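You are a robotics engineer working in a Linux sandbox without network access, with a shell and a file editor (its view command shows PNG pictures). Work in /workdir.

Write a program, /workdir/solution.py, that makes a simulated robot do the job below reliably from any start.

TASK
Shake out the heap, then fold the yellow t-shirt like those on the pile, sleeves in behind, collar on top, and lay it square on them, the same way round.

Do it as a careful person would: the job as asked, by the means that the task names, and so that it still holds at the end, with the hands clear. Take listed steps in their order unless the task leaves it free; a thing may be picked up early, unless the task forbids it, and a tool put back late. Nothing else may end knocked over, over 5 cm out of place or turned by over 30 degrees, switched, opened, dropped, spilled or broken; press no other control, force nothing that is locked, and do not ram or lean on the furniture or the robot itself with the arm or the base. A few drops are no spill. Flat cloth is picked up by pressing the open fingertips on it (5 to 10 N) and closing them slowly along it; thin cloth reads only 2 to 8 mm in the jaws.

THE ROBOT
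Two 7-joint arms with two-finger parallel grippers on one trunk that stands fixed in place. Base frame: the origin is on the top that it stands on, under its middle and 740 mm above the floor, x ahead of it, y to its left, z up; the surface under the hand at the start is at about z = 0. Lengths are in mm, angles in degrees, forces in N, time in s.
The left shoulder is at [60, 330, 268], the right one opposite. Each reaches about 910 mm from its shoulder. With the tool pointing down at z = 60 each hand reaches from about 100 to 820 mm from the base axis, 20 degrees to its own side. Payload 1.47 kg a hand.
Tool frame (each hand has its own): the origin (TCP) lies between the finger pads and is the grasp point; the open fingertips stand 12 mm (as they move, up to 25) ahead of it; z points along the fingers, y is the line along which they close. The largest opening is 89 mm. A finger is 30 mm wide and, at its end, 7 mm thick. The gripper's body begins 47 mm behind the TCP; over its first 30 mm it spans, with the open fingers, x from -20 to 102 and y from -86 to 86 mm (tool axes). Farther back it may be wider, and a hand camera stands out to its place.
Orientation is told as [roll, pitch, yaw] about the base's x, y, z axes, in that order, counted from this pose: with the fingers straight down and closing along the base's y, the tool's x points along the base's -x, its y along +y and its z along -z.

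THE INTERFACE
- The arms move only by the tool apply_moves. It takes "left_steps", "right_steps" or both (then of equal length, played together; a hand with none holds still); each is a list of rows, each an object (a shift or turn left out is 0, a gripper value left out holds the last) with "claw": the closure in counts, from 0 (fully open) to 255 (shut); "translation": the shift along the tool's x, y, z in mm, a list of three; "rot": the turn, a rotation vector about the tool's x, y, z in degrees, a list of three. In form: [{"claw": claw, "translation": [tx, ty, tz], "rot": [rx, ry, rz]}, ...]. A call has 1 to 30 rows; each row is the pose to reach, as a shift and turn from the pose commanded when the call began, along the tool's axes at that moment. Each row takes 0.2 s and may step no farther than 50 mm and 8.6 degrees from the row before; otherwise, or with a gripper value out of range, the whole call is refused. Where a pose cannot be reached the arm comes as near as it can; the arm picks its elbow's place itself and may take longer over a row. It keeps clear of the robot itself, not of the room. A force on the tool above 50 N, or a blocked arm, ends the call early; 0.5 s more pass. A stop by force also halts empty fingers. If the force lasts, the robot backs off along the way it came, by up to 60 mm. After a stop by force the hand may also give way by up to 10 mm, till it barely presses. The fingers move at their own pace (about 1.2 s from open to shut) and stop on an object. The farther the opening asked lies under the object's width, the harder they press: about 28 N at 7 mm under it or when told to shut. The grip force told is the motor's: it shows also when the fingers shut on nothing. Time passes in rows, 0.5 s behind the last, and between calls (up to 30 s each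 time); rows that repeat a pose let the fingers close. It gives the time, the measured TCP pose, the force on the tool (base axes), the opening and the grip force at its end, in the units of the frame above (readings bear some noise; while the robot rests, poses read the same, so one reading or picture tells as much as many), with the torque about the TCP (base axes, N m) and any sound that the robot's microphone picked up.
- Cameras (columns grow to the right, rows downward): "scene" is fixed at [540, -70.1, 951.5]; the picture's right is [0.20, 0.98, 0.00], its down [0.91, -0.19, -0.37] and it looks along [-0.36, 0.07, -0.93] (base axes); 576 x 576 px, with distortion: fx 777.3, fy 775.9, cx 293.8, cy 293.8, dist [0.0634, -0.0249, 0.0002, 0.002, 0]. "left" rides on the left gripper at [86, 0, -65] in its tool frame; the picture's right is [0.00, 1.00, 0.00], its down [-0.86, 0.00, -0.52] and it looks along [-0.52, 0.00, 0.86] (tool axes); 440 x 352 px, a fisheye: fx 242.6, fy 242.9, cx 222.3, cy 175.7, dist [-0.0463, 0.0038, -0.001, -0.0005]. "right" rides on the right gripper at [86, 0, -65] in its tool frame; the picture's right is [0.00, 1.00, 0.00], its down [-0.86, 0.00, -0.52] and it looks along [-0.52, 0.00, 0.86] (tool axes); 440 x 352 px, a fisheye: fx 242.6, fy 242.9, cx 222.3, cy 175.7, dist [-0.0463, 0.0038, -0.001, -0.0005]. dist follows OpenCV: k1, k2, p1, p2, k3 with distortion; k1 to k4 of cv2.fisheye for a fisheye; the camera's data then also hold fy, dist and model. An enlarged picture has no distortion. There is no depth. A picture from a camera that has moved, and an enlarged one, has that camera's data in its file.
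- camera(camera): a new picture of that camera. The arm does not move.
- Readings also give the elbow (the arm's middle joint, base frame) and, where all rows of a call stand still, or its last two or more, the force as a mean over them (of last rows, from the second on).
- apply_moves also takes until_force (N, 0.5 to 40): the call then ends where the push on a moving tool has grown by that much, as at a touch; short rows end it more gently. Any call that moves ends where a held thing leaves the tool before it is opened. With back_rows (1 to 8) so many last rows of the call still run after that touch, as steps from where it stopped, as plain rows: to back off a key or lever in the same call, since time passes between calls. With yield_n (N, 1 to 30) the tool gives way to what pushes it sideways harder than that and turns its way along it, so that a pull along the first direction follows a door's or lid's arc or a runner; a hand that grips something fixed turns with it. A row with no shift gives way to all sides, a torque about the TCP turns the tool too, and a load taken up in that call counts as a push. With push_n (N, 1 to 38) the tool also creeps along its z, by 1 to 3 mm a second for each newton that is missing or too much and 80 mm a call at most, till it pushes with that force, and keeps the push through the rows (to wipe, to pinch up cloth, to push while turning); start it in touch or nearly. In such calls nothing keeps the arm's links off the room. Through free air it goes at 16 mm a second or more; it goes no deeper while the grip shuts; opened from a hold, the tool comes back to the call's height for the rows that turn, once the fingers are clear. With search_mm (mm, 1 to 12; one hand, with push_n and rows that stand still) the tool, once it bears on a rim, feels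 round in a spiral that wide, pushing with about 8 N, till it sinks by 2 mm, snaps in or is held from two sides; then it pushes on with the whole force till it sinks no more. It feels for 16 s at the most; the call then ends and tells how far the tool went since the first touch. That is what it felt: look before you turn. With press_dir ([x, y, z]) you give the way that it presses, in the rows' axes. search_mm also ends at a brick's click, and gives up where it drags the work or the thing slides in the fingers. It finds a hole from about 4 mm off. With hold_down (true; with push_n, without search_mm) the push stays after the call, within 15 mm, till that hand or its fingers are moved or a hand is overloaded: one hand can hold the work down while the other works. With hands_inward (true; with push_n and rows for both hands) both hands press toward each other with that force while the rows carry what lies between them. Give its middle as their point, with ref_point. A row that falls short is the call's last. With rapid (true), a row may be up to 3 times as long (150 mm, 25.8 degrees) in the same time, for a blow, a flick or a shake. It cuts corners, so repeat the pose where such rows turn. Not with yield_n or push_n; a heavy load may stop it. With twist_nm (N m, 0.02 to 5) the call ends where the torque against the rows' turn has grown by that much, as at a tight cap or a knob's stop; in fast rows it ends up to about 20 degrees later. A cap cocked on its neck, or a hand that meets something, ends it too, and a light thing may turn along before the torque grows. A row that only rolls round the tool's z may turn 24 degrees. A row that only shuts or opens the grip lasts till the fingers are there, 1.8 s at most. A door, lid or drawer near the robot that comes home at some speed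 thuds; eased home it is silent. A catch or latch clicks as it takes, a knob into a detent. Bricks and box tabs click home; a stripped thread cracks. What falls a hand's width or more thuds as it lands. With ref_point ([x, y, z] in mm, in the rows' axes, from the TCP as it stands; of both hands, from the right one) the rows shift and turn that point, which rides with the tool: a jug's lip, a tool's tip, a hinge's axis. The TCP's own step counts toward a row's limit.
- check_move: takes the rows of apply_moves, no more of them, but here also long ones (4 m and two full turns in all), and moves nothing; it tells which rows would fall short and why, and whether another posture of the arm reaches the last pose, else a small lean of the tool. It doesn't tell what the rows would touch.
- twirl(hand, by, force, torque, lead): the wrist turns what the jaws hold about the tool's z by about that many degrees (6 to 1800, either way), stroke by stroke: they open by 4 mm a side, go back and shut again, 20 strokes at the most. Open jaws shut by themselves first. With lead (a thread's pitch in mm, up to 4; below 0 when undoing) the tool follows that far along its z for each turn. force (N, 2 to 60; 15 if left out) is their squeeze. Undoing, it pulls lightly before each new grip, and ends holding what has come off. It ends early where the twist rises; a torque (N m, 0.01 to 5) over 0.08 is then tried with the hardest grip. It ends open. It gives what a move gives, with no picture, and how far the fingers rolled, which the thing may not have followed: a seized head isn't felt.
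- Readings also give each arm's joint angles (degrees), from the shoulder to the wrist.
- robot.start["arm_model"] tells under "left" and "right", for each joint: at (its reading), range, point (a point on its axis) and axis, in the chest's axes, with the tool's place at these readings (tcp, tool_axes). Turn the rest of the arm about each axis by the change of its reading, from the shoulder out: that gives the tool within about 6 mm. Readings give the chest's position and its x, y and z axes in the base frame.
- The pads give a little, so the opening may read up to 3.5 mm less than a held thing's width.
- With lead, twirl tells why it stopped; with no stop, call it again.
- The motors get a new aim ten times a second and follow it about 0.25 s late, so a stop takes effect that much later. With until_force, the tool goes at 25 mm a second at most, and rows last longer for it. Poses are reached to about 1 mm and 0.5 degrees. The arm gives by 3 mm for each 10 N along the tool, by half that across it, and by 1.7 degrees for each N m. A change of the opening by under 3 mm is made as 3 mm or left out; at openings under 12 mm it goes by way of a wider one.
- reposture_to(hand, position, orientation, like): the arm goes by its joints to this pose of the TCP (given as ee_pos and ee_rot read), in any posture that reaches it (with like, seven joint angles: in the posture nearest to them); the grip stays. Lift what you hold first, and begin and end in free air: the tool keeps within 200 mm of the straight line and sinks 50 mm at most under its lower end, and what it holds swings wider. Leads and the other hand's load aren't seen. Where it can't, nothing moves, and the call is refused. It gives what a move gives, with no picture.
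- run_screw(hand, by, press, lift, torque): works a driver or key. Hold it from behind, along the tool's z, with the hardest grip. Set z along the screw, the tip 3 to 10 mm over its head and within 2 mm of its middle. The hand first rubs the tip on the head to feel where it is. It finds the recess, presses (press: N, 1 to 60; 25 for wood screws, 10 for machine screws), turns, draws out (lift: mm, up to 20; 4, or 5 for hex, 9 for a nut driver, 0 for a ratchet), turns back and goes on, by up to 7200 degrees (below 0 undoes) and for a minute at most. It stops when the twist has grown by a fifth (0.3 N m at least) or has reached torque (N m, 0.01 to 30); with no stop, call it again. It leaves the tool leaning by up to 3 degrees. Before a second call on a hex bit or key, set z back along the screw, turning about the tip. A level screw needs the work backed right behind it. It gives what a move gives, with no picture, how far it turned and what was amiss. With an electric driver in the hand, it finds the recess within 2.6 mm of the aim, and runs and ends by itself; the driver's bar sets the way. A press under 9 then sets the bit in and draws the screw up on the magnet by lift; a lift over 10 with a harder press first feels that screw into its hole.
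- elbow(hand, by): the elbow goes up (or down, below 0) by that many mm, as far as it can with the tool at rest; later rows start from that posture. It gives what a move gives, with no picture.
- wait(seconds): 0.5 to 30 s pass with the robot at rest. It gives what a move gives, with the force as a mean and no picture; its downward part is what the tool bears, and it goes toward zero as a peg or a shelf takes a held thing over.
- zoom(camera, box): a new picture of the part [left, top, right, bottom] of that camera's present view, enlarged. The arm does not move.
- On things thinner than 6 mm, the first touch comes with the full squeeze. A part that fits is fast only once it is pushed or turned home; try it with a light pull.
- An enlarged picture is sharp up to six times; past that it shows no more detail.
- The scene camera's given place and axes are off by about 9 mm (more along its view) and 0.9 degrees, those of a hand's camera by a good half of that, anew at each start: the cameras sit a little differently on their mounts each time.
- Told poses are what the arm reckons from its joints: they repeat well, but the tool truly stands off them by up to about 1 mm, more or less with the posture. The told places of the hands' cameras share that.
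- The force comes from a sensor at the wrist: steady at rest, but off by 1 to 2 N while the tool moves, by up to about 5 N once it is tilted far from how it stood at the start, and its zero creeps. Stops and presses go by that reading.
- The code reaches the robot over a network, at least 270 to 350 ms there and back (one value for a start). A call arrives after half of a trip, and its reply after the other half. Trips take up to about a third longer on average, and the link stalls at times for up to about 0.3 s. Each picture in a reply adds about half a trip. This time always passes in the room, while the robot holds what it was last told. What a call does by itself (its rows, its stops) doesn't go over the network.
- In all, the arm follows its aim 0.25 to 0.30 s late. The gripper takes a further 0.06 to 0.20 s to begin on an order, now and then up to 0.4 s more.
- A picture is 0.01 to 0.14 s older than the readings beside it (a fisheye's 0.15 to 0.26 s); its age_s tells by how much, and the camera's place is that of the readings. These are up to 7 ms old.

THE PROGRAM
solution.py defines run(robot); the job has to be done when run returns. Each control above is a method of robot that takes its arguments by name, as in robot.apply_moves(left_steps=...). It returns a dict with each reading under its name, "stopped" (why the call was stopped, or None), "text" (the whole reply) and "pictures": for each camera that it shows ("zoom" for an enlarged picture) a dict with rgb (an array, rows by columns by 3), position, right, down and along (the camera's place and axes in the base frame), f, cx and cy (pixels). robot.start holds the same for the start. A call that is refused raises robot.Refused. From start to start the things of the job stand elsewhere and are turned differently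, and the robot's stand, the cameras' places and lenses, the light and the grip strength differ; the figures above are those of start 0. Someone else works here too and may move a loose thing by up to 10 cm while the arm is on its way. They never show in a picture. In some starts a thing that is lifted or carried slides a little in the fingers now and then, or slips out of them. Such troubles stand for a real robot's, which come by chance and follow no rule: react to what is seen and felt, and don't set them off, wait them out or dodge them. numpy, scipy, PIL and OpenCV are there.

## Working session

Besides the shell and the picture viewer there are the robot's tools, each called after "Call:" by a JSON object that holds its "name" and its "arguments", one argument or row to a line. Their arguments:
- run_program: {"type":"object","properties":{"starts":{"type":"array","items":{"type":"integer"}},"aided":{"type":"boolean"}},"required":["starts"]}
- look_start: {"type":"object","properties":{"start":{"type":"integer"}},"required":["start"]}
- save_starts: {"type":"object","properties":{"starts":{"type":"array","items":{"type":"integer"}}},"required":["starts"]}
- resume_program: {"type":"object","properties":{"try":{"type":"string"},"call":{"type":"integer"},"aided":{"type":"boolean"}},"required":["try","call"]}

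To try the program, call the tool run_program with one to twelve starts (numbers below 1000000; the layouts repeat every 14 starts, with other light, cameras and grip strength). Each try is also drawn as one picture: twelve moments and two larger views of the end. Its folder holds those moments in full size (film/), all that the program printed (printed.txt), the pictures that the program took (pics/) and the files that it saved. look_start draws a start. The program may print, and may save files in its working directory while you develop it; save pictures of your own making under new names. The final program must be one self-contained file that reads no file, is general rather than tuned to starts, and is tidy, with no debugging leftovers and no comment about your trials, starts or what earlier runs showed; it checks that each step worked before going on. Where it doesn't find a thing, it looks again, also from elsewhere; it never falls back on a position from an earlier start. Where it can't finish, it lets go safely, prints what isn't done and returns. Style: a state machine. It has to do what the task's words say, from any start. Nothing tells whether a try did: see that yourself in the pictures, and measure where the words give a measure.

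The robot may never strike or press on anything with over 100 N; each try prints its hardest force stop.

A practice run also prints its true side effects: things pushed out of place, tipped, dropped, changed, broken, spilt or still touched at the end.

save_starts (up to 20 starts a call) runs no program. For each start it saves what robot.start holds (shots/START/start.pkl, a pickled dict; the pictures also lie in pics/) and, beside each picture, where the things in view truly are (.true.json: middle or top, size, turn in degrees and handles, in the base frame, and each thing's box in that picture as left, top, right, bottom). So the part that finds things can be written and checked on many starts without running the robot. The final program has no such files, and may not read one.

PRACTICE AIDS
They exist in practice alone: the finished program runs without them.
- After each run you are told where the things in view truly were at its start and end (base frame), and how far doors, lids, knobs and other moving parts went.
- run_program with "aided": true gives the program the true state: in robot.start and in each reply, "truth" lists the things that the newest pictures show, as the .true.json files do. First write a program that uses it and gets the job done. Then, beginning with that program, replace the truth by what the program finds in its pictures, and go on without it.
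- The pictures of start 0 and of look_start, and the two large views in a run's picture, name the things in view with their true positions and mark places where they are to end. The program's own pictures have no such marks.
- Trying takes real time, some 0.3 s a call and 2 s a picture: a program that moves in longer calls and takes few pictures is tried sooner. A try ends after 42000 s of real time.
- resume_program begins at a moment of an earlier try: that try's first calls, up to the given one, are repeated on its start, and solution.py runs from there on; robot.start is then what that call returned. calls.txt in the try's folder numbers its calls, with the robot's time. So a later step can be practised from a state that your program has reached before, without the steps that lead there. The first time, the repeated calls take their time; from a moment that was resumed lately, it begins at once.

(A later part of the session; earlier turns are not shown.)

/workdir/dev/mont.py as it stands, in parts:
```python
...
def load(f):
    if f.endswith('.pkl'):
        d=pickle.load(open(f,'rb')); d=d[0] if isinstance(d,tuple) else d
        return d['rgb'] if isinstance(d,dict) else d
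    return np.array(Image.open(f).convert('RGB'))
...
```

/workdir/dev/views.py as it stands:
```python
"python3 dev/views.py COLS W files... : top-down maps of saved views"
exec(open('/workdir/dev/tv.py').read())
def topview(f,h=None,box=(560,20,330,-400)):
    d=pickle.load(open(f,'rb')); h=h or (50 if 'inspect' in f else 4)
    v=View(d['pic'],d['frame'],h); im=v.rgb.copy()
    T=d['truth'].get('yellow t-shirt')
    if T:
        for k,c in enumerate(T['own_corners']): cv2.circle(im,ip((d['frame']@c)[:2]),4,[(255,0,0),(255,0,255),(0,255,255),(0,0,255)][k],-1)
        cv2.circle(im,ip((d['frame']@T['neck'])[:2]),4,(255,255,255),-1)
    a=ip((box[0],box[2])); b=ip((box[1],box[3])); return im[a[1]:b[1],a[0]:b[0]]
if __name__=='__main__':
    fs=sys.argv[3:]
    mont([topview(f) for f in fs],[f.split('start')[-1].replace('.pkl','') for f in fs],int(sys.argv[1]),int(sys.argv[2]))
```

View /tmp/m0.png

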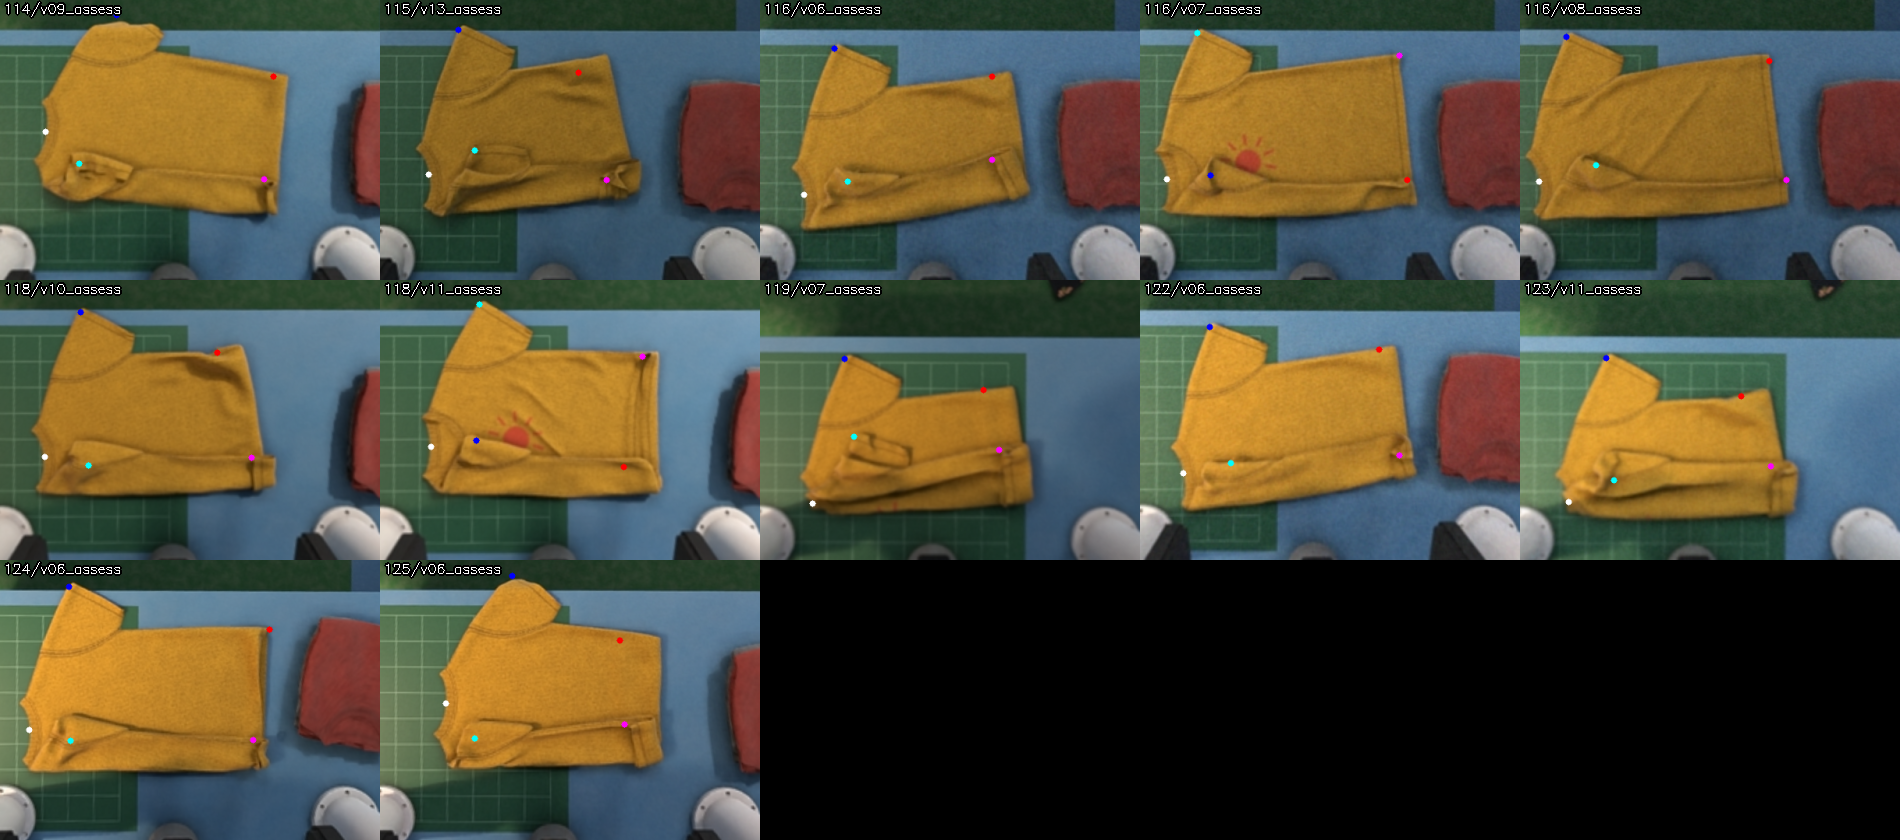

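```bash
cd /workdir; cat dev/tv.py; cat dev/mock.py | head -120; cat dev/m.sh; python3 - <<'E'
import pickle,numpy as np
np.set_printoptions(precision=2,suppress=True)
for s in range(14):
    d=pickle.load(open(f'shots/{s}/start.pkl','rb')); p=d['pictures']['scene']
    print(s,np.array(p['position']),np.array(p['along']),np.array(p['right']),p['f'],p['rgb'].shape,[k for k in p if k not in('rgb',)] if s==0 else '')
E
```

```text
import pickle,glob,sys
exec(''.join(open(f'src/{f}.py').read() for f in('p0_head','p1_motion','p2_vision')))
np.set_printoptions(precision=2,suppress=True,linewidth=200)
sys.path.insert(0,'dev'); from mont import mont
I=np.eye(3)
def ip(x): return tuple(np.round(to_pixels(x)).astype(int).tolist())
"kinematic mock with scripted cloth outlines, to catch bugs and check reach"
import pickle,sys,os,time
src=open(os.environ.get('SRC','/workdir/solution.py')).read(); exec(src)
LAY={0:(45,403,(143,-528),185,(265,-276)),1:(0,503,(256,-484),177,(369,-226)),3:(0,503,(281,-333),179,(359,-59)),4:(0,503,(285,-330),186,(360,-55)),6:(0,503,(264,-434),176,(313,-166)),7:(0,453,(172,-569),188,(311,-318)),8:(0,453,(198,-584),179,(269,-308)),10:(0,503,(296,-334),179,(344,-24)),11:(0,453,(216,-575),184,(303,-295)),12:(0,503,(320,-339),172,(386,-54))}
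HALF=np.array([(0,177),(290,177),(295,215),(360,260),(438,138),(462,78),(478,58),(458,25),(458,0)],float); SHIRT=np.vstack([HALF,HALF[::-1]*[1,-1]])
HEAP=np.array([(118,-62),(80,30),(10,95),(-22,104),(-60,50),(-80,20),(-119,0),(-100,-30),(-50,-70),(30,-95),(70,-80)],float)
class Mock:
    mock=True
    class Refused(Exception): pass
    def __init__(s,S,flip=False):
        s.start=pickle.load(open(f'/workdir/shots/{S}/start.pkl','rb')); s.L=LAY[S]; s.A=Arms(s); s.j={h:s.A.joints(h) for h in HANDS}; s.t=0; s.o={h:88. for h in HANDS}; s.done=[]; s.flip=flip
        s.B=Arms(s); w=heading(s.L[3]); s.B.set_room(s.L[0],s.L[1],Shape(np.round(to_pixels([np.array(s.L[2])+a*w+b*leftward(w) for a,b in((114,101),(114,-101),(-114,-101),(-114,101))])).astype(np.int32)[:,None])); s.low=(99,'');s.lean={}
    def read(s,stopped=None):
        r={'time_s':round(s.t,1),'stopped':stopped}
        for h in HANDS:
            _,_,tip,R=s.A.arm[h].chain(s.j[h][None]); r[h+'_ee_pos']=tip[0]-25*R[0][:,2]; r[h+'_ee_rot']=Rotation.from_matrix(R[0]@TOOL_DOWN).as_euler('xyz',degrees=True)
            r[h+'_joint angles']=s.j[h]; r[h+'_opening']=max(s.o[h],3.); r[h+'_contact_force']=[0,0,0]
        return r
    def watch(s):
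        b={h:s.B.arm[h].balls(s.j[h][None]) for h in HANDS}; st=s.spy.state
        g=[gaps(b['left'],BALL_RADII,b['right'],BALL_RADII)[0,0]]+[s.B.room_gap(b[h])[0] for h in HANDS]
        ln=[np.degrees(np.arccos(-s.A.arm[h].chain(s.j[h][None])[3][0][2,2].clip(-1,1))) for h in HANDS]
        e=s.lean.setdefault(st,[99,99,99,0,0]); s.lean[st]=[min(a,int(x)) for a,x in zip(e,g)]+[max(a,int(x)) for a,x in zip(e[3:],ln)]
    def apply_moves(s,rapid=False,until_force=None,**k):
        base={h:s.A.arm[h].chain(s.j[h][None])[2:] for h in HANDS}; n=len(next(iter(k.values()))); assert n<=30; prev={h:(np.zeros(3),np.zeros(3)) for h in HANDS}
        for i in range(n):
            for key,rows in k.items():
                h=key[:-6]; row=rows[i]; R0=base[h][1][0]; t=np.array(row['translation']); rv=np.array(row['rot'])
                da=np.degrees((Rotation.from_rotvec(prev[h][1],degrees=True).inv()*Rotation.from_rotvec(rv,degrees=True)).magnitude())
                if np.linalg.norm(t-prev[h][0])>50*(3 if rapid else 1) or da>8.6*(3 if rapid else 1): raise s.Refused(f'row too long {np.linalg.norm(t-prev[h][0])} {da}')
                prev[h]=(t,rv); R=R0@Rotation.from_rotvec(rv,degrees=True).as_matrix(); tip=base[h][0][0]-25*R0[:,2]+R0@t+25*R[:,2]
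                for it in range(4):
                    P,ax,p,Rc=s.A.arm[h].chain(s.j[h][None]); e=np.r_[(tip-p[0])/300,Rotation.from_matrix(R@Rc[0].T).as_rotvec()]
                    J=np.c_[np.cross(ax[0],p[0]-P[0])/300,ax[0]].T; s.j[h]=s.j[h]+np.degrees(np.linalg.pinv(J,1e-3)@e)*(.5 if it==0 else 1)
                    lim=np.array(s.start['arm_model'][h]['range']); s.j[h]=np.clip(s.j[h],lim[:,0],lim[:,1])
                if 'claw' in row: s.o[h]=88.8*(1-row['claw']/255)
            s.t+=.2; s.watch()
            if until_force and abs(np.diff([(s.B.arm[h].chain(s.j[h][None])[2])[0,1] for h in HANDS]))>{'spread':450,'take_edge':325}.get(s.prev,380): s.t+=.85; return s.read('touch')
        s.t+=.85; return s.read()
    def reposture_to(s,hand,position,orientation,like):
        a=s.j[hand].copy()
        for f in np.linspace(0,1,10): s.j[hand]=a+f*(np.array(like)-a); s.watch()
        s.t+=3; return s.read()
    def zoom(s,camera,box):
        ang,E,pc,pw,hc=s.L; j=s.spy.job; st=s.spy.state; im=np.zeros((1400,1700,3),np.uint8); im[:]=(35,60,35)
        def poly(P,c): cv2.fillPoly(im,[np.round(np.c_[800-np.array(P)[:,1],900-np.array(P)[:,0]]).astype(np.int32)],c)
        rect=lambda a,b,c,d:[(a,c),(b,c),(b,d),(a,d)]
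        poly(rect(E-700,E,-900,800),(90,125,150)); poly(rect(E-480,E-30,pc[1]+415,pc[1]+990),(65,100,70))
        for k in range(9): poly(rect(E-455+50*k,E-453+50*k,pc[1]+440,pc[1]+965),(110,140,110)); poly(rect(E-455,E-55,pc[1]+440+50*k,pc[1]+442+50*k),(110,140,110))
        C=j.middle or 0; x0=j.fold_line or 0; Y=(170,125,35); last=[x for x in s.done if x not in('assess','survey','let_go')]
        if st!='assess' and st not in s.done[-1:]: pass
        prev=s.prev if st=='assess' else None
        if st=='spread': sg=1 if j.arms.jaws['left']==0 else -1; poly([(E-170,C+240*sg),(E-110,C-100*sg),(E-190,C-220*sg),(E-240,C-100*sg)],Y)
        elif st=='take_sleeve': poly(np.clip(SHIRT,[200,-999],999)+[E-462-49,C-15],Y)
        elif prev=='shake_out': poly((np.array([(0,177),(0,-177),(-260,-177),(-300,-230),(-330,-170),(-330,170),(-300,230),(-260,177)])@Rotation.from_euler('z',12,degrees=True).as_matrix()[:2,:2])+[E-85,C],Y)
        elif prev=='lay_and_fold_near_side':
            poly(np.clip(SHIRT[:,::-1],[-101,-999],999)+[x0+101,C-200],Y)
            if s.flip: poly(rect(x0+80,x0+125,C+80,C+125),(150,50,40)); s.flip=False
        elif prev=='fold_far_side': poly(np.clip(SHIRT[:,::-1],[-101,-999],[101,999])+[x0+101,C-200],Y)
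        elif prev=='fold_in_half': poly(rect(x0,x0+202,C+10,C+250),Y)
        elif st in('assess','survey'): poly(HEAP+hc,Y)
        _,_,tip,R=s.B.arm[camera].chain(s.j[camera][None]); R=R[0]; pos=tip[0]+R@[86,0,-90]; ax=np.array([R@[0,1,0],R@[-.856,0,-.517],R@[-.517,0,.856]])
        K=np.array([[197.5,0,225],[0,197.5,291],[0,0,1]]); Hm=lambda z:K@ax@np.c_[[0,-1,0],[-1,0,0],np.array([900,800,z])-pos]
        out=cv2.warpPerspective(im,Hm(0),(440,440)); im[:]=0; w=heading(pw); poly([np.array(pc)+a*w+b*leftward(w) for a,b in rect(-114,114,-101,101)],(130,50,40)); poly([np.array(pc)+a*w+b*leftward(w) for a,b in rect(60,64,-40,40)],(80,30,25))
        top=cv2.warpPerspective(im,Hm(40),(440,440)); out=np.where(top[...,:1]>60,top,out); F=s.B.frame; s.t+=.5
        return {**s.read(),'pictures':{'zoom':dict(rgb=out,position=F.T@pos,right=F.T@ax[0],down=F.T@ax[1],along=F.T@ax[2],f=197.5,cx=225,cy=291)}}
    prev=None
if __name__=='__main__':
    os.makedirs('/tmp/mock',exist_ok=True); os.chdir('/tmp/mock')
    for kv in sys.argv[2:]: k,v=kv.split('='); globals()[k]=eval(v)
    for S in sys.argv[1].split(','):
        m=Mock(int(S.rstrip('f')),S.endswith('f')); t=time.time(); out=sys.stdout; sys.stdout=open(f'/tmp/mock/log{S}.txt','w')
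        Spy.__setattr__=lambda s,k,v:(setattr(m,'prev',s.__dict__.get('state')) if k=='state' else None,object.__setattr__(s,k,v))[0]
        MOST_STEPS=int(os.environ.get('N',20)); run(m); sys.stdout.close(); sys.stdout=out; L=open(f'/tmp/mock/log{S}.txt').read().split('\n')
        print(S,f'cpu {time.time()-t:.0f} sim {m.t:.0f}',' '.join(l[3:12] for l in L if (l.startswith('==') or 'short' in l) and 'assess' not in l),'|',L[-2][:150]); print('    ',{k[:8]:v for k,v in m.lean.items()})
#!/bin/bash
# dev/m.sh A B : two lists of layouts in parallel
cd /workdir; (python3 dev/mock.py $1 $3 $4 >/tmp/ma & python3 dev/mock.py $2 $3 $4 >/tmp/mb; wait); cat /tmp/ma /tmp/mb | grep -v '^  '
for i in $(echo $1,$2 | tr , ' '); do echo L$i; grep -E '\?\?|!!|Error|^[a-z_]+:' /tmp/mock/log$i.txt | cut -c1-150 | awk '!s[$0]++' | head -${H:-6}; done
0 [540.  -70.1 951.5] [-0.36  0.07 -0.93] [0.2  0.98 0.  ] 777.3 (576, 576, 3) ['position', 'right', 'down', 'along', 'f', 'cx', 'cy', 'fy', 'dist', 'model', 'age_s']
1 [ 542.9 -187.3  875.2] [-0.4   0.01 -0.92] [0.02 1.   0.  ] 777.3 (576, 576, 3) 
2 [ 285.5 -160.2  915.4] [-0.05  0.04 -1.  ] [0.66 0.75 0.  ] 777.3 (576, 576, 3) 
3 [154.4  27.5 860.4] [ 0.16 -0.18 -0.97] [-0.75 -0.66  0.  ] 777.3 (576, 576, 3) 
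4 [ 361.4 -104.6  897.4] [-0.2   0.08 -0.98] [0.38 0.92 0.  ] 777.3 (576, 576, 3) 
5 [  52.5 -148.7  893.8] [ 0.36  0.04 -0.93] [ 0.11 -0.99  0.  ] 777.3 (576, 576, 3) 
6 [379.   18.9 871.3] [-0.19 -0.23 -0.95] [-0.78  0.62  0.  ] 777.3 (576, 576, 3) 
7 [125.3 -19.4 881.2] [ 0.16 -0.38 -0.91] [-0.92 -0.38  0.  ] 777.3 (576, 576, 3) 
8 [ 109.  -141.2  859.5] [ 0.21 -0.2  -0.96] [-0.68 -0.73  0.  ] 777.3 (576, 576, 3) 
9 [ 355.3 -267.9  949.9] [-0.15  0.19 -0.97] [0.8 0.6 0. ] 777.3 (576, 576, 3) 
10 [  27.3 -146.5  864.3] [ 0.37  0.03 -0.93] [ 0.09 -1.    0.  ] 777.3 (576, 576, 3) 
11 [ 311.2 -196.2  937.8] [-0.11 -0.08 -0.99] [-0.58  0.81  0.  ] 777.3 (576, 576, 3) 
12 [ 305.1 -111.4  908.1] [-0.1   0.08 -0.99] [0.64 0.77 0.  ] 777.3 (576, 576, 3) 
13 [ 142.  -415.8  932.7] [ 0.14  0.36 -0.92] [ 0.93 -0.37  0.  ] 777.3 (576, 576, 3) 
```

```bash
cd /workdir; grep -n -B6 -A12 "stopped in row" runs/014_start119/log.txt | cut -c1-330 | head -60; echo; tail -40 runs/014_start122/log.txt | cut -c1-330; echo; grep -n -B3 -A2 "blocked" runs/014_start116/log.txt | cut -c1-420 | head -20
```

```text
37-   #27 t=71.5 [399] apply l [281, 231, 144] F[0, 0, 0] o3.3 r [253, -70, 191] F[0, 0, 1] o50.1  
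38-   #28 t=75.6 [510] apply l [281, 231, 144] F[0, 0, 0] o3.3 r [265, -31, 30] F[-1, -2, 12] o5.1  
39-      plan worst 30 now 51 elbow err 0 5 lean [ 0.  0. 67.] [  0.  -0. 340.]
40-   #29 t=79.2 [583] apply l [391, 142, 510] F[0, 0, 0] o3.3 r [392, -137, 511] F[0, 0, 0] o4.5  
41-      plan worst 30 now 116 elbow err 1 0 lean [ 0.  0. 67.] [  0.   0. 340.]
42-== shake_out
43:   #30 t=81.7 [629] apply l [391, 170, 510] F[0, -2, 0] o3.6 r [393, -164, 510] F[0, 2, 0] o4.8 stopped in row 5 (right hand): the force on the tool changed by as much as was asked; the commanded pose now l 
44-   span 309
45-   #31 t=84.3 [678] apply l [392, 157, 510] F[0, 0, 0] o3.6 r [393, -153, 510] F[0, 0, 0] o4.5  
46-      plan worst 30 now 145 elbow err 0 1 lean [ 0.  0. 68.] [  0.   0. 340.]
47-   #32 t=90.3 [787] apply l [191, 155, 165] F[0, 0, 0] o3.6 r [191, -154, 165] F[0, 0, 0] o4.5  
48-      plan worst 30 now 48 elbow err 2 4 lean [-2.  3. 68.] [ -2.  -3. 340.]
49-   #33 t=92.4 [826] apply l [191, 155, 260] F[0, 0, 0] o40.5 r [192, -153, 166] F[0, 0, 0] o4.5  
50-      plan worst 30 now 41 elbow err 3 0 lean [-2.  3. 68.] [ -2.  -3. 340.]
51-== take_sleeve
52-   !! move a move is out of reach or too tight right joint -74 (7,-193) leg 0 L[190, 154, 235, -2, 3, 68] R[215, -296, 150, 2, -29, 430] of 1 {'left': array([190. , 154.2, 235. ,  -2.5,   3.4,  67.7]), 'right': array([ 190. , -155.2,  140. ,   -2. ,   -2.6,  340. ])} [array([ 35. , -51.8,  13. , 150.2,   9.4,  84.8, -70.2]), 
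53-take_sleeve: a move is out of reach or too tight
54-== let_go
55-   #34 t=94.6 [856] apply l [191, 155, 260] F[0, 0, 0] o40.5 r [192, -153, 260] F[1, 0, 0] o40.5  
--
64-== take_edge
65-   #39 t=111.6 [927] apply l [145, 69, 27] F[0, 0, 6] o2.7 r [265, -195, 28] F[2, 0, 8] o3.3  
66-      plan worst 14 now 39 elbow err 5 4 lean [ -0.  -0. 225.] [ -0.  -0. 253.]
67-   #40 t=115.5 [992] apply l [392, 140, 510] F[0, 0, 0] o2.7 r [392, -136, 510] F[0, 0, 0] o2.7  
68-      plan worst 30 now 127 elbow err 1 1 lean [  0.   0. 201.] [  0.   0. 229.]
69-== shake_out
70:   #41 t=118.9 [1038] apply l [390, 195, 510] F[0, -2, 0] o2.7 r [393, -190, 510] F[0, 2, 0] o2.7 stopped in row 8 (right hand): the force on the tool changed by as much as was asked; the commanded pose now l 
71-   span 359
72-   #42 t=121.5 [1074] apply l [392, 182, 511] F[0, 0, 0] o2.7 r [394, -177, 510] F[0, 0, 0] o2.7  
73-      plan worst 30 now 192 elbow err 4 0 lean [  0.   0. 201.] [  0.   0. 229.]
74-   #43 t=127.5 [1156] apply l [193, 179, 90] F[0, 0, 0] o2.7 r [194, -176, 91] F[1, 0, 1] o2.7  
75-      plan worst 30 now 47 elbow err 3 2 lean [ -7.   8. 201.] [ -6.  -7. 229.]
76-   #44 t=129.7 [1184] apply l [192, 179, 185] F[0, 0, 0] o40.8 r [194, -175, 187] F[0, 0, 1] o40.8  
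77-      plan worst 30 now 34 elbow err 2 3 lean [ -7.   8. 201.] [ -6.  -7. 229.]
78-== assess
79-   #45 t=133.1 [1189] apply l [236, 11, 466] F[0, 0, 1] o88.5 r [425, -366, 355] F[0, 0, 1] o88.8  
80-      plan worst 30 now 94 elbow err 4 1 lean [ 15.   0. 180.] [  0.   0. 180.]
81-   #46 t=134.3 [1190] repos l [236, 11, 467] F[0, 0, 1] o88.5 r [425, -366, 355] F[0, 0, 1] o88.8  
82-   #47 pic v05_assess ([[451, 164, 2], [470, -186, -19], [139, -181, 1], [193, 189, 7]], [171.0, -86.0, 14.0], 0.64, 72.0)
--
84-== take_edge
85-   #48 t=141.9 [1230] apply l [435, 132, 27] F[0, 2, 8] o4.5 r [446, -159, 28] F[1, 0, 5] o3.6  
86-      plan worst 30 now 48 elbow err 4 1 lean [ -0.  -0. 182.] [ -0.  -0. 182.]
87-   #49 t=146.1 [1295] apply l [391, 142, 509] F[0, 0, 0] o3.9 r [394, -138, 510] F[0, 0, 0] o3.6  
88-      plan worst 30 now 144 elbow err 3 0 lean [  0.   0. 180.] [  0.   0. 180.]
89-== shake_out
90:   #50 t=148.6 [1326] apply l [391, 171, 509] F[0, -3, 0] o3.6 r [393, -165, 510] F[0, 3, 0] o3.6 stopped in row 5 (left hand): the force on the tool changed by as much as was asked; the commanded pose now li 
91-   span 310
92-   #51 t=151.2 [1365] apply l [391, 158, 510] F[0, 0, 0] o3.3 r [394, -154, 510] F[0, 0, 0] o3.6  
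93-      plan worst 30 now 175 elbow err 3 0 lean [  0.   0. 180.] [  0.   0. 180.]
94-   #52 t=157.2 [1464] apply l [191, 156, 165] F[0, 0, 0] o3.3 r [192, -154, 165] F[0, 0, 1] o3.6  
95-      plan worst 19 now 20 elbow err 5 1 lean [ -3.   3. 180.] [ -2.  -3. 180.]
96-   #53 t=159.3 [1500] apply l [191, 156, 259] F[0, 0, 0] o40.5 r [192, -154, 166] F[0, 0, 1] o3.6  
97-      plan worst 30 now 20 elbow err 4 0 lean [ -3.   3. 180.] [ -2.  -3. 180.]
98-== take_sleeve
99-   #54 t=162.7 [1542] apply l [190, 155, 260] F[0, 0, 0] o40.5 r [223, -294, 176] F[1, 0, 1] o3.6  
100-      plan worst 30 now 39 elbow err 1 1 lean [ -3.   3. 180.] [-14.  -5. 270.]
101-   #55 t=164.9 [1571] apply l [237, 41, 466] F[0, 0, 1] o88.8 r [223, -293, 176] F[1, 0, 1] o3.6  
102-      plan worst 30 now 39 elbow err 3 0 lean [ 15.   0. 180.] [-14.  -5. 270.]
103-   #56 pic v06_take_sleeve ([[283, -49, 6], [229, -279, 144], [340, -292, 15], [213, 125, 7]], [376.0, -105.0, 2.0], 0.53, 166.0)

      plan worst 21 now 56 elbow err 5 5 lean [ 4.  4. 10.] [  8.   0. 280.]
== assess
   #51 t=159.6 [1692] apply l [287, 33, 468] F[0, 0, 1] o88.8 r [478, -344, 356] F[1, 0, 0] o88.4  
      plan worst 30 now 79 elbow err 2 0 lean [ 15.   0. 180.] [  0.   0. 180.]
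   #52 t=161.1 [1693] repos l [288, 32, 467] F[0, 0, 0] o88.8 r [478, -345, 356] F[1, 0, 0] o88.4  
   #53 pic v07_assess ([[401, -120, 6], [225, -165, 41], [206, 159, 5], [304, 193, 2]], [186.0, 251.0, 2.0], 0.44, 46.0)
   shape 3 77808 [250.9  41.4] [222.7 453.6] fill 0.77 print 0 [0.25, 0.26, 0.28, 0.29]
   cross w 175 len 447 skew 10.3 rough 6/10/2 near 147 ang 9.9 collar inf
== take_edge
   #54 t=169.3 [1749] apply l [234, 233, 30] F[1, 1, 12] o4.0 r [368, -130, 30] F[1, 0, 9] o4.8  
      plan worst 20 now 31 elbow err 10 4 lean [-11.   5. 156.] [ -0.  -0. 267.]
   #55 t=173.6 [1819] apply l [439, 177, 510] F[0, 0, 0] o3.2 r [446, -127, 511] F[0, 0, -1] o4.4  
      plan worst 29 now 117 elbow err 2 0 lean [  0.   0. 136.] [  0.   0. 248.]
== shake_out
   #56 t=177.9 [1876] apply l [438, 252, 511] F[0, -2, 0] o3.2 r [447, -201, 510] F[0, 2, -1] o4.4 stopped in row 11 (left hand): the force on the tool changed by as much as was asked; the commanded pose now l 
   span 428
   #57 t=180.5 [1915] apply l [441, 239, 510] F[0, -1, 0] o3.2 r [447, -190, 511] F[0, 0, -1] o4.4  
      plan worst 29 now 148 elbow err 6 0 lean [  0.   0. 136.] [  0.   0. 247.]
   #58 t=185.9 [1998] apply l [196, 230, 92] F[0, -1, 1] o2.8 r [196, -191, 93] F[0, 0, 0] o4.4  
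      plan worst 30 now 35 elbow err 4 6 lean [-18.  14. 136.] [ -9.  -9. 247.]
   #59 t=188.0 [2028] apply l [195, 230, 186] F[0, 0, 0] o40.0 r [200, -190, 187] F[0, 0, -1] o40.4  
      plan worst 28 now 29 elbow err 4 3 lean [-18.  14. 136.] [-17.  -9. 247.]
== assess
   #60 t=191.3 [2036] apply l [288, 32, 466] F[0, 0, 1] o88.4 r [479, -347, 356] F[0, 0, -1] o88.8  
      plan worst 24 now 97 elbow err 2 1 lean [ 15.   0. 180.] [  0.   0. 180.]
   #61 pic v08_assess ([[230, -201, 5], [396, -216, 10], [454, 174, 6], [253, 110, 5]], [176.0, 238.0, 9.0], 0.62, 38.0)
   shape 1 110589 [302.6  -0.5] [491.6 295.8] fill 0.76 print 0 [0.26, 0.28, 0.31, 0.34]
== take_edge
   ?? best left room -9 (0,0) leg 3 L[167, -223, 0, 30, -26, -41] R[379, -206, 0, -25, -26, 225]
   ?? best left room -9 (0,0) leg 3 L[167, -223, 0, 30, -26, 139] R[379, -206, 0, -25, -26, 225]
   #62 t=199.2 [2047] apply l [399, 140, 212] F[0, 0, -1] o50.4 r [275, 54, 180] F[0, 0, 0] o50.8 stopped in row 13 (right hand): the force on the tool passed its limit at 63 N (the readings are from after th 
   !! move stopped in row 13 (right hand): the force on the tool passed its limit at 63 N (the readings are from after the stop) (hand on the other arm); the commanded pose is now the measured one left miss 30 (0,0) leg 9 L[428, 151, 0, 0, 0, 107] R[204, 208, 0, 5, 6, 228] of 9 {'left': array([399. , 134.2, 187. ,  -5.4,  -1.3, 
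      plan worst 10 now -2 elbow err 118 234 lean [ -5.  -1. 119.] [  8.   9. 205.]
take_edge: stopped in row 13 (right hand): the force on the tool passed its limit at 63 N (the readings are from after the stop) (hand on the other arm); the commanded pose is now the measured one
== let_go
   #63 t=205.2 [2051] apply l [244, 127, 109] F[0, 0, 1] o50.4 r [254, -91, 109] F[0, 0, 0] o50.8  
   !! move an arm fell short right miss 30 (0,0) leg 3 L[244, 128, 80, 0, 0, 119] R[244, -92, 80, 0, 0, 205] of 3 {'left': array([243.6, 128.5,  80. ,   0. ,   0. , 119.5]), 'right': array([252.9, -95.2,  83.5,   1.4,  -1.1, 206.9])} [array([ 45.9, -28. ,   2.6, 164.4,   0.9,  44.2, -10.4]), array([ 25.5, -23. ,  28.2, 158.8,  1
      plan worst 20 now 59 elbow err 7 5 lean [  0.   0. 119.] [  1.  -1. 207.]
let_go: an arm fell short
Not done: the shirt is not shaken out and folded.

144-== fold_in_half
145-   #73 t=236.1 [2252] apply l [190, -153, 30] F[1, -2, 6] o3.6 r [340, -125, 31] F[0, -2, 9] o4.1  
146-      plan worst 22 now 23 elbow err 3 6 lean [  4.   0. 185.] [-12.  -1. 185.]
147:   #74 t=242.6 [2358] apply l [158, 260, 64] F[0, 0, 0] o40.3 r [303, 274, 69] F[0, 0, 0] o40.3 stopped in row 28 (left hand): the arm was blocked (arm near the robot's body); the commanded pose is now the  SHORT time_s: 242.6
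148-left_ee_pos: [158.5, 260.5, 63.9]
149-left_ee_rot: [-27.4, -17.5, -170.0]
--
154-left_joint angles: [44.3, -23.1, -2.4, 170.1, -5.4, 65.0, 51.8]
155-left_elbow: [14.1, 378.1, 558.0]
156-left hand 
157:   !! move stopped in row 28 (left hand): the arm was blocked (arm near the robot's body); the commanded pose is now the measured one left own -4 (22,1) leg 7 L[151, 299, 129, -18, 39, 185] R[296, 299, 129, -28, 10, 185] of 7 {'left': array([153.6, 268.6,  39.4, -20.4,  24.9, 184.9]), 'right': array([298.3, 268.7,  41.6, -19.9,  -1.5, 185.1])} [array([ 44.3, -23.1,  -2.4, 170.1,  -5.4,  65. ,  51.8]), array([47.3
158-      plan worst -4 now 5 elbow err 47 29 lean [-20.  25. 185.] [-20.  -1. 185.]
159:fold_in_half: stopped in row 28 (left hand): the arm was blocked (arm near the robot's body); the commanded pose is now the measured one
160-== let_go
161-   #75 t=245.5 [2400] apply l [157, 256, 156] F[0, 0, 0] o40.3 r [309, 270, 162] F[1, -1, 0] o40.3  
```

```bash
cd /workdir; python3 dev/views.py 4 470 runs/014_start122/v07_assess.pkl runs/014_start122/v08_assess.pkl runs/014_start119/v07_assess.pkl runs/014_start119/v08_assess.pkl runs/014_start116/v09_assess.pkl runs/014_start124/v07_assess.pkl runs/014_start124/v08_assess.pkl runs/014_start116/v10_assess.pkl
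```

```text
(no output)
```

View /tmp/m0.png

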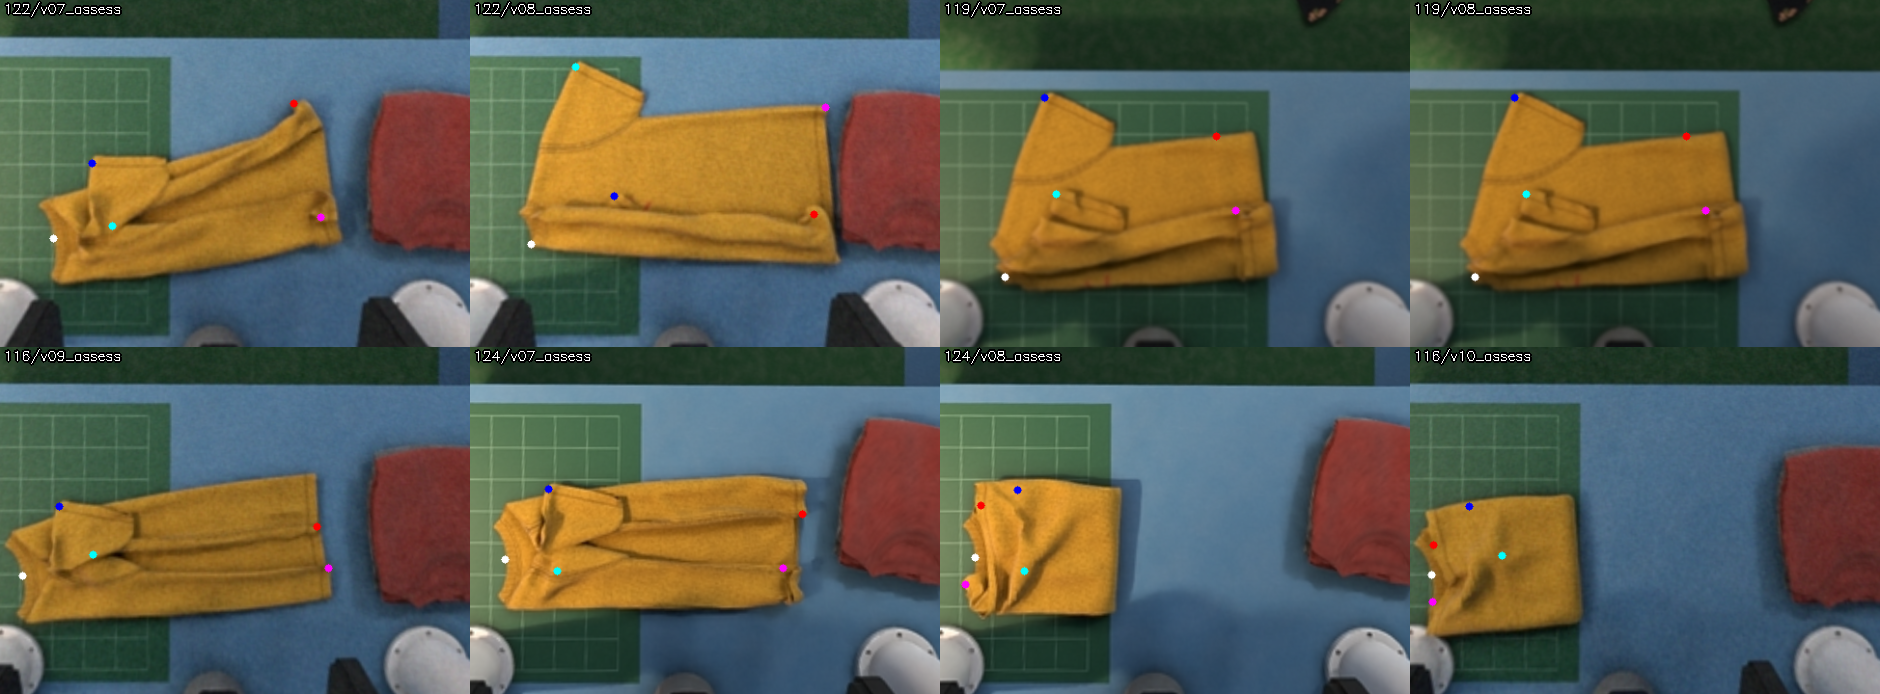

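```bash
cd /workdir; grep -n -A3 "passed its limit" runs/014_start119/log.txt | cut -c1-700 | head -4; grep "passed its limit" runs/014_start122/log.txt | sed -n 2p | cut -c300-900; ls runs/014_start122 runs/014_start122/film | head -60; sed -n 60,64p runs/014_start122/calls.txt | cut -c1-300; python3 -c "
import pickle,numpy as np
d=pickle.load(open('shots/1/start.pkl','rb')); print(d['arm_model']['left']['range'],d['arm_model']['right']['range'])"; grep -h "plan worst" runs/014_*/log.txt | awk '{print $3}' | sort -n | uniq -c | head -30 | tr '\n' ';'
```

```text
125:   #67 t=206.1 [2013] apply l [350, 133, 208] F[3, 0, -5] o50.4 r [215, 49, 175] F[-4, -1, 3] o50.1 stopped in row 14 (right hand): the force on the tool passed its limit at 51 N (the readings are from after th 
126:   !! move stopped in row 14 (right hand): the force on the tool passed its limit at 51 N (the readings are from after the stop) (hand on the other arm); the commanded pose is now the measured one right mast 8 (13,4) leg 9 L[380, 149, 0, 0, 0, 109] R[147, 204, 0, 27, 29, 227] of 9 {'left': array([350.5, 130.1, 183.3,   0.1,  -1. , 120.9]), 'right': array([218.7,  51.2, 148.4,   6.8,   8.2, 206.7])} [array([ 55. , -24. , -19.5, 142.5,  -8.3,  59.8, -17.6]), array([ 17.8, -22. ,  50.4, 143.5,  20.6,  42.3,  26.3])]
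127-      plan worst 3 now -3 elbow err 155 246 lean [  0.  -1. 121.] [  7.   8. 207.]
128:take_edge: stopped in row 14 (right hand): the force on the tool passed its limit at 51 N (the readings are from after the stop) (hand on the other arm); the commanded pose is now the measured one
 , 134.2, 187. ,  -5.4,  -1.3, 119.5]), 'right': array([278.8,  54.1, 153.7,   7.5,   8.6, 205.4])} [array([ 38.2, -11.3, -10.4, 130.8,   1.9,  64.5, -32.5]), array([ 22. , -12.1,  39. , 138.8,   8.4,  39.6,  29. ])]
runs/014_start122:
calls.txt
film
film.png
log.txt
pics
printed.txt
solution.py
v01_survey.pkl
v02_assess.pkl
v03_spread.pkl
v04_assess.pkl
v05_take_sleeve.pkl
v06_assess.pkl
v07_assess.pkl
v08_assess.pkl

runs/014_start122/film:
00_0s.png
01_14s.png
02_35s.png
03_46s.png
04_68s.png
05_81s.png
06_103s.png
07_118s.png
08_140s.png
09_160s.png
10_191s.png
11_205s.png
60 191.3 s apply_moves
61 191.6 s zoom
62 199.2 s apply_moves
63 205.2 s apply_moves
[[-175.0, 175.0], [-116.0, 118.0], [-175.0, 175.0], [-3.0, 181.0], [-175.0, 175.0], [-95.0, 178.0], [-175.0, 175.0]] [[-175.0, 175.0], [-116.0, 118.0], [-175.0, 175.0], [-3.0, 181.0], [-175.0, 175.0], [-95.0, 178.0], [-175.0, 175.0]]
      1 -5;      1 -4;      1 -1;      1 0;      1 2;      1 3;      3 6;      5 7;      2 10;      1 12;      3 13;      2 14;      2 15;      2 16;      4 17;      6 18;     14 19;     22 20;     25 21;     21 22;     19 23;     13 24;     21 25;     17 26;     11 27;     11 28;     55 29;    373 30;
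```

```bash
cd /workdir; ls runs/014_start124/pics | head -30; cat runs/014_start124/pics/$(ls runs/014_start124/pics | grep zoom | grep json | head -1) | head -c 900; echo; grep -A14 "== survey" runs/014_start124/log.txt | cut -c1-200; cat dev/mont.py; ls runs/00[2-5]*/pics | grep -i zoom | head -3
```

```text
000_left.json
000_left.png
000_right.json
000_right.png
000_scene.json
000_scene.png
005_zoom.json
005_zoom.png
006_zoom.json
006_zoom.png
008_zoom.json
008_zoom.png
011_zoom.json
011_zoom.png
014_zoom.json
014_zoom.png
017_zoom.json
017_zoom.png
020_zoom.json
020_zoom.png
022_zoom.json
022_zoom.png
030_zoom.json
030_zoom.png
041_zoom.json
041_zoom.png
055_zoom.json
055_zoom.png
067_zoom.json
067_zoom.png
{"position": [380.8, -0.4, 531.6], "right": [-0.0022, -1.0, 0.0004], "down": [-0.9608, 0.0022, 0.2773], "along": [-0.2773, 0.0003, -0.9608], "f": 197.5, "cx": 225.2, "cy": 291.0, "age_s": 0.229}
== survey
   #1 t=3.4 [2] repos l [462, 26, 290] F[0, 0, 0] o88.7 r [500, -380, 365] F[0, 0, 0] o88.7  
   #2 t=8.3 [6] repos l [314, 0, 447] F[0, 0, 0] o88.7 r [500, -380, 365] F[0, 0, 0] o88.7  
   #3 t=9.4 [7] apply l [314, 0, 447] F[0, 0, 0] o88.7 r [500, -380, 365] F[0, 0, 0] o88.7  
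      plan worst 30 now 158 elbow err 1 1 lean [ 15.   0. 180.] [  0.   0. 180.]
   #6 t=13.3 [11] apply l [354, 116, 356] F[0, 0, 0] o88.7 r [478, -337, 356] F[0, 0, 0] o88.7  
      plan worst 30 now 136 elbow err 2 1 lean [  0.  15. 250.] [  0.   0. 180.]
   #8 t=18.6 [15] apply l [354, 73, 285] F[0, -1, 0] o88.7 r [478, -337, 355] F[0, 0, 0] o88.7  
      plan worst 30 now 136 elbow err 2 1 lean [  0.  -4. 110.] [  0.   0. 180.]
   #10 t=22.1 [18] apply l [470, 404, 354] F[0, 0, 0] o88.7 r [354, -4, 407] F[0, 0, -1] o88.7  
      plan worst 30 now 106 elbow err 3 2 lean [  0.   0. 180.] [  5.  14. 250.]
   #12 t=25.9 [21] apply l [470, 403, 355] F[0, 0, 0] o88.7 r [352, 0, 327] F[0, 0, 0] o88.7  
      plan worst 30 now 78 elbow err 2 3 lean [  0.   0. 180.] [ 12.   4. 160.]
   #14 t=33.1 [37] apply l [468, 405, 354] F[0, 0, 0] o88.7 r [372, -328, 366] F[0, 0, 0] o88.7  
      plan worst 30 now 34 elbow err 1 1 lean [  0.   0. 180.] [  8.   0. 179.]
import sys,glob,pickle,numpy as np,cv2,os
from PIL import Image
def load(f):
    if f.endswith('.pkl'):
        d=pickle.load(open(f,'rb')); d=d[0] if isinstance(d,tuple) else d
        return d['rgb'] if isinstance(d,dict) else d
    return np.array(Image.open(f).convert('RGB'))
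def mont(ims,labels,cols,w,out='/tmp/m0.png'):
    h=int(w*max(i.shape[0]/i.shape[1] for i in ims)); rows=-(-len(ims)//cols)
    M=np.zeros((rows*h,cols*w,3),np.uint8)
    for k,(im,l) in enumerate(zip(ims,labels)):
        hh=int(w*im.shape[0]/im.shape[1]); im=cv2.resize(np.ascontiguousarray(im),(w,hh),interpolation=cv2.INTER_AREA if w<im.shape[1] else cv2.INTER_CUBIC)
        cv2.putText(im,l,(3,13),0,.45,(0,0,0),3);cv2.putText(im,l,(3,13),0,.45,(255,255,255),1)
        M[k//cols*h:k//cols*h+hh,k%cols*w:k%cols*w+w]=im
    Image.fromarray(M).save(out)
if __name__=='__main__':
    cols,w=int(sys.argv[1]),int(sys.argv[2]); fs=sys.argv[3:]
    mont([load(f) for f in fs],[f.replace('runs/','').replace('start','s').replace('.pkl','').replace('.png','') for f in fs],cols,w)
004_zoom.json
004_zoom.png
005_zoom.json
```

Call:
{"name": "save_starts", "arguments": {
  "starts": [112,113,114,115,116,118,119,120,122,123,124,125]
}}

```text
shots/112: start.pkl, pics/000_scene.true.json, pics/000_right.true.json, pics/000_left.true.json
shots/113: start.pkl, pics/000_scene.true.json, pics/000_right.true.json, pics/000_left.true.json
shots/114: start.pkl, pics/000_scene.true.json, pics/000_right.true.json, pics/000_left.true.json
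shots/115: start.pkl, pics/000_scene.true.json, pics/000_right.true.json, pics/000_left.true.json
shots/116: start.pkl, pics/000_scene.true.json, pics/000_right.true.json, pics/000_left.true.json
shots/118: start.pkl, pics/000_scene.true.json, pics/000_right.true.json, pics/000_left.true.json
shots/119: start.pkl, pics/000_scene.true.json, pics/000_right.true.json, pics/000_left.true.json
shots/120: start.pkl, pics/000_scene.true.json, pics/000_right.true.json, pics/000_left.true.json
shots/122: start.pkl, pics/000_scene.true.json, pics/000_right.true.json, pics/000_left.true.json
shots/123: start.pkl, pics/000_scene.true.json, pics/000_right.true.json, pics/000_left.true.json
shots/124: start.pkl, pics/000_scene.true.json, pics/000_right.true.json, pics/000_left.true.json
shots/125: start.pkl, pics/000_scene.true.json, pics/000_right.true.json, pics/000_left.true.json
```

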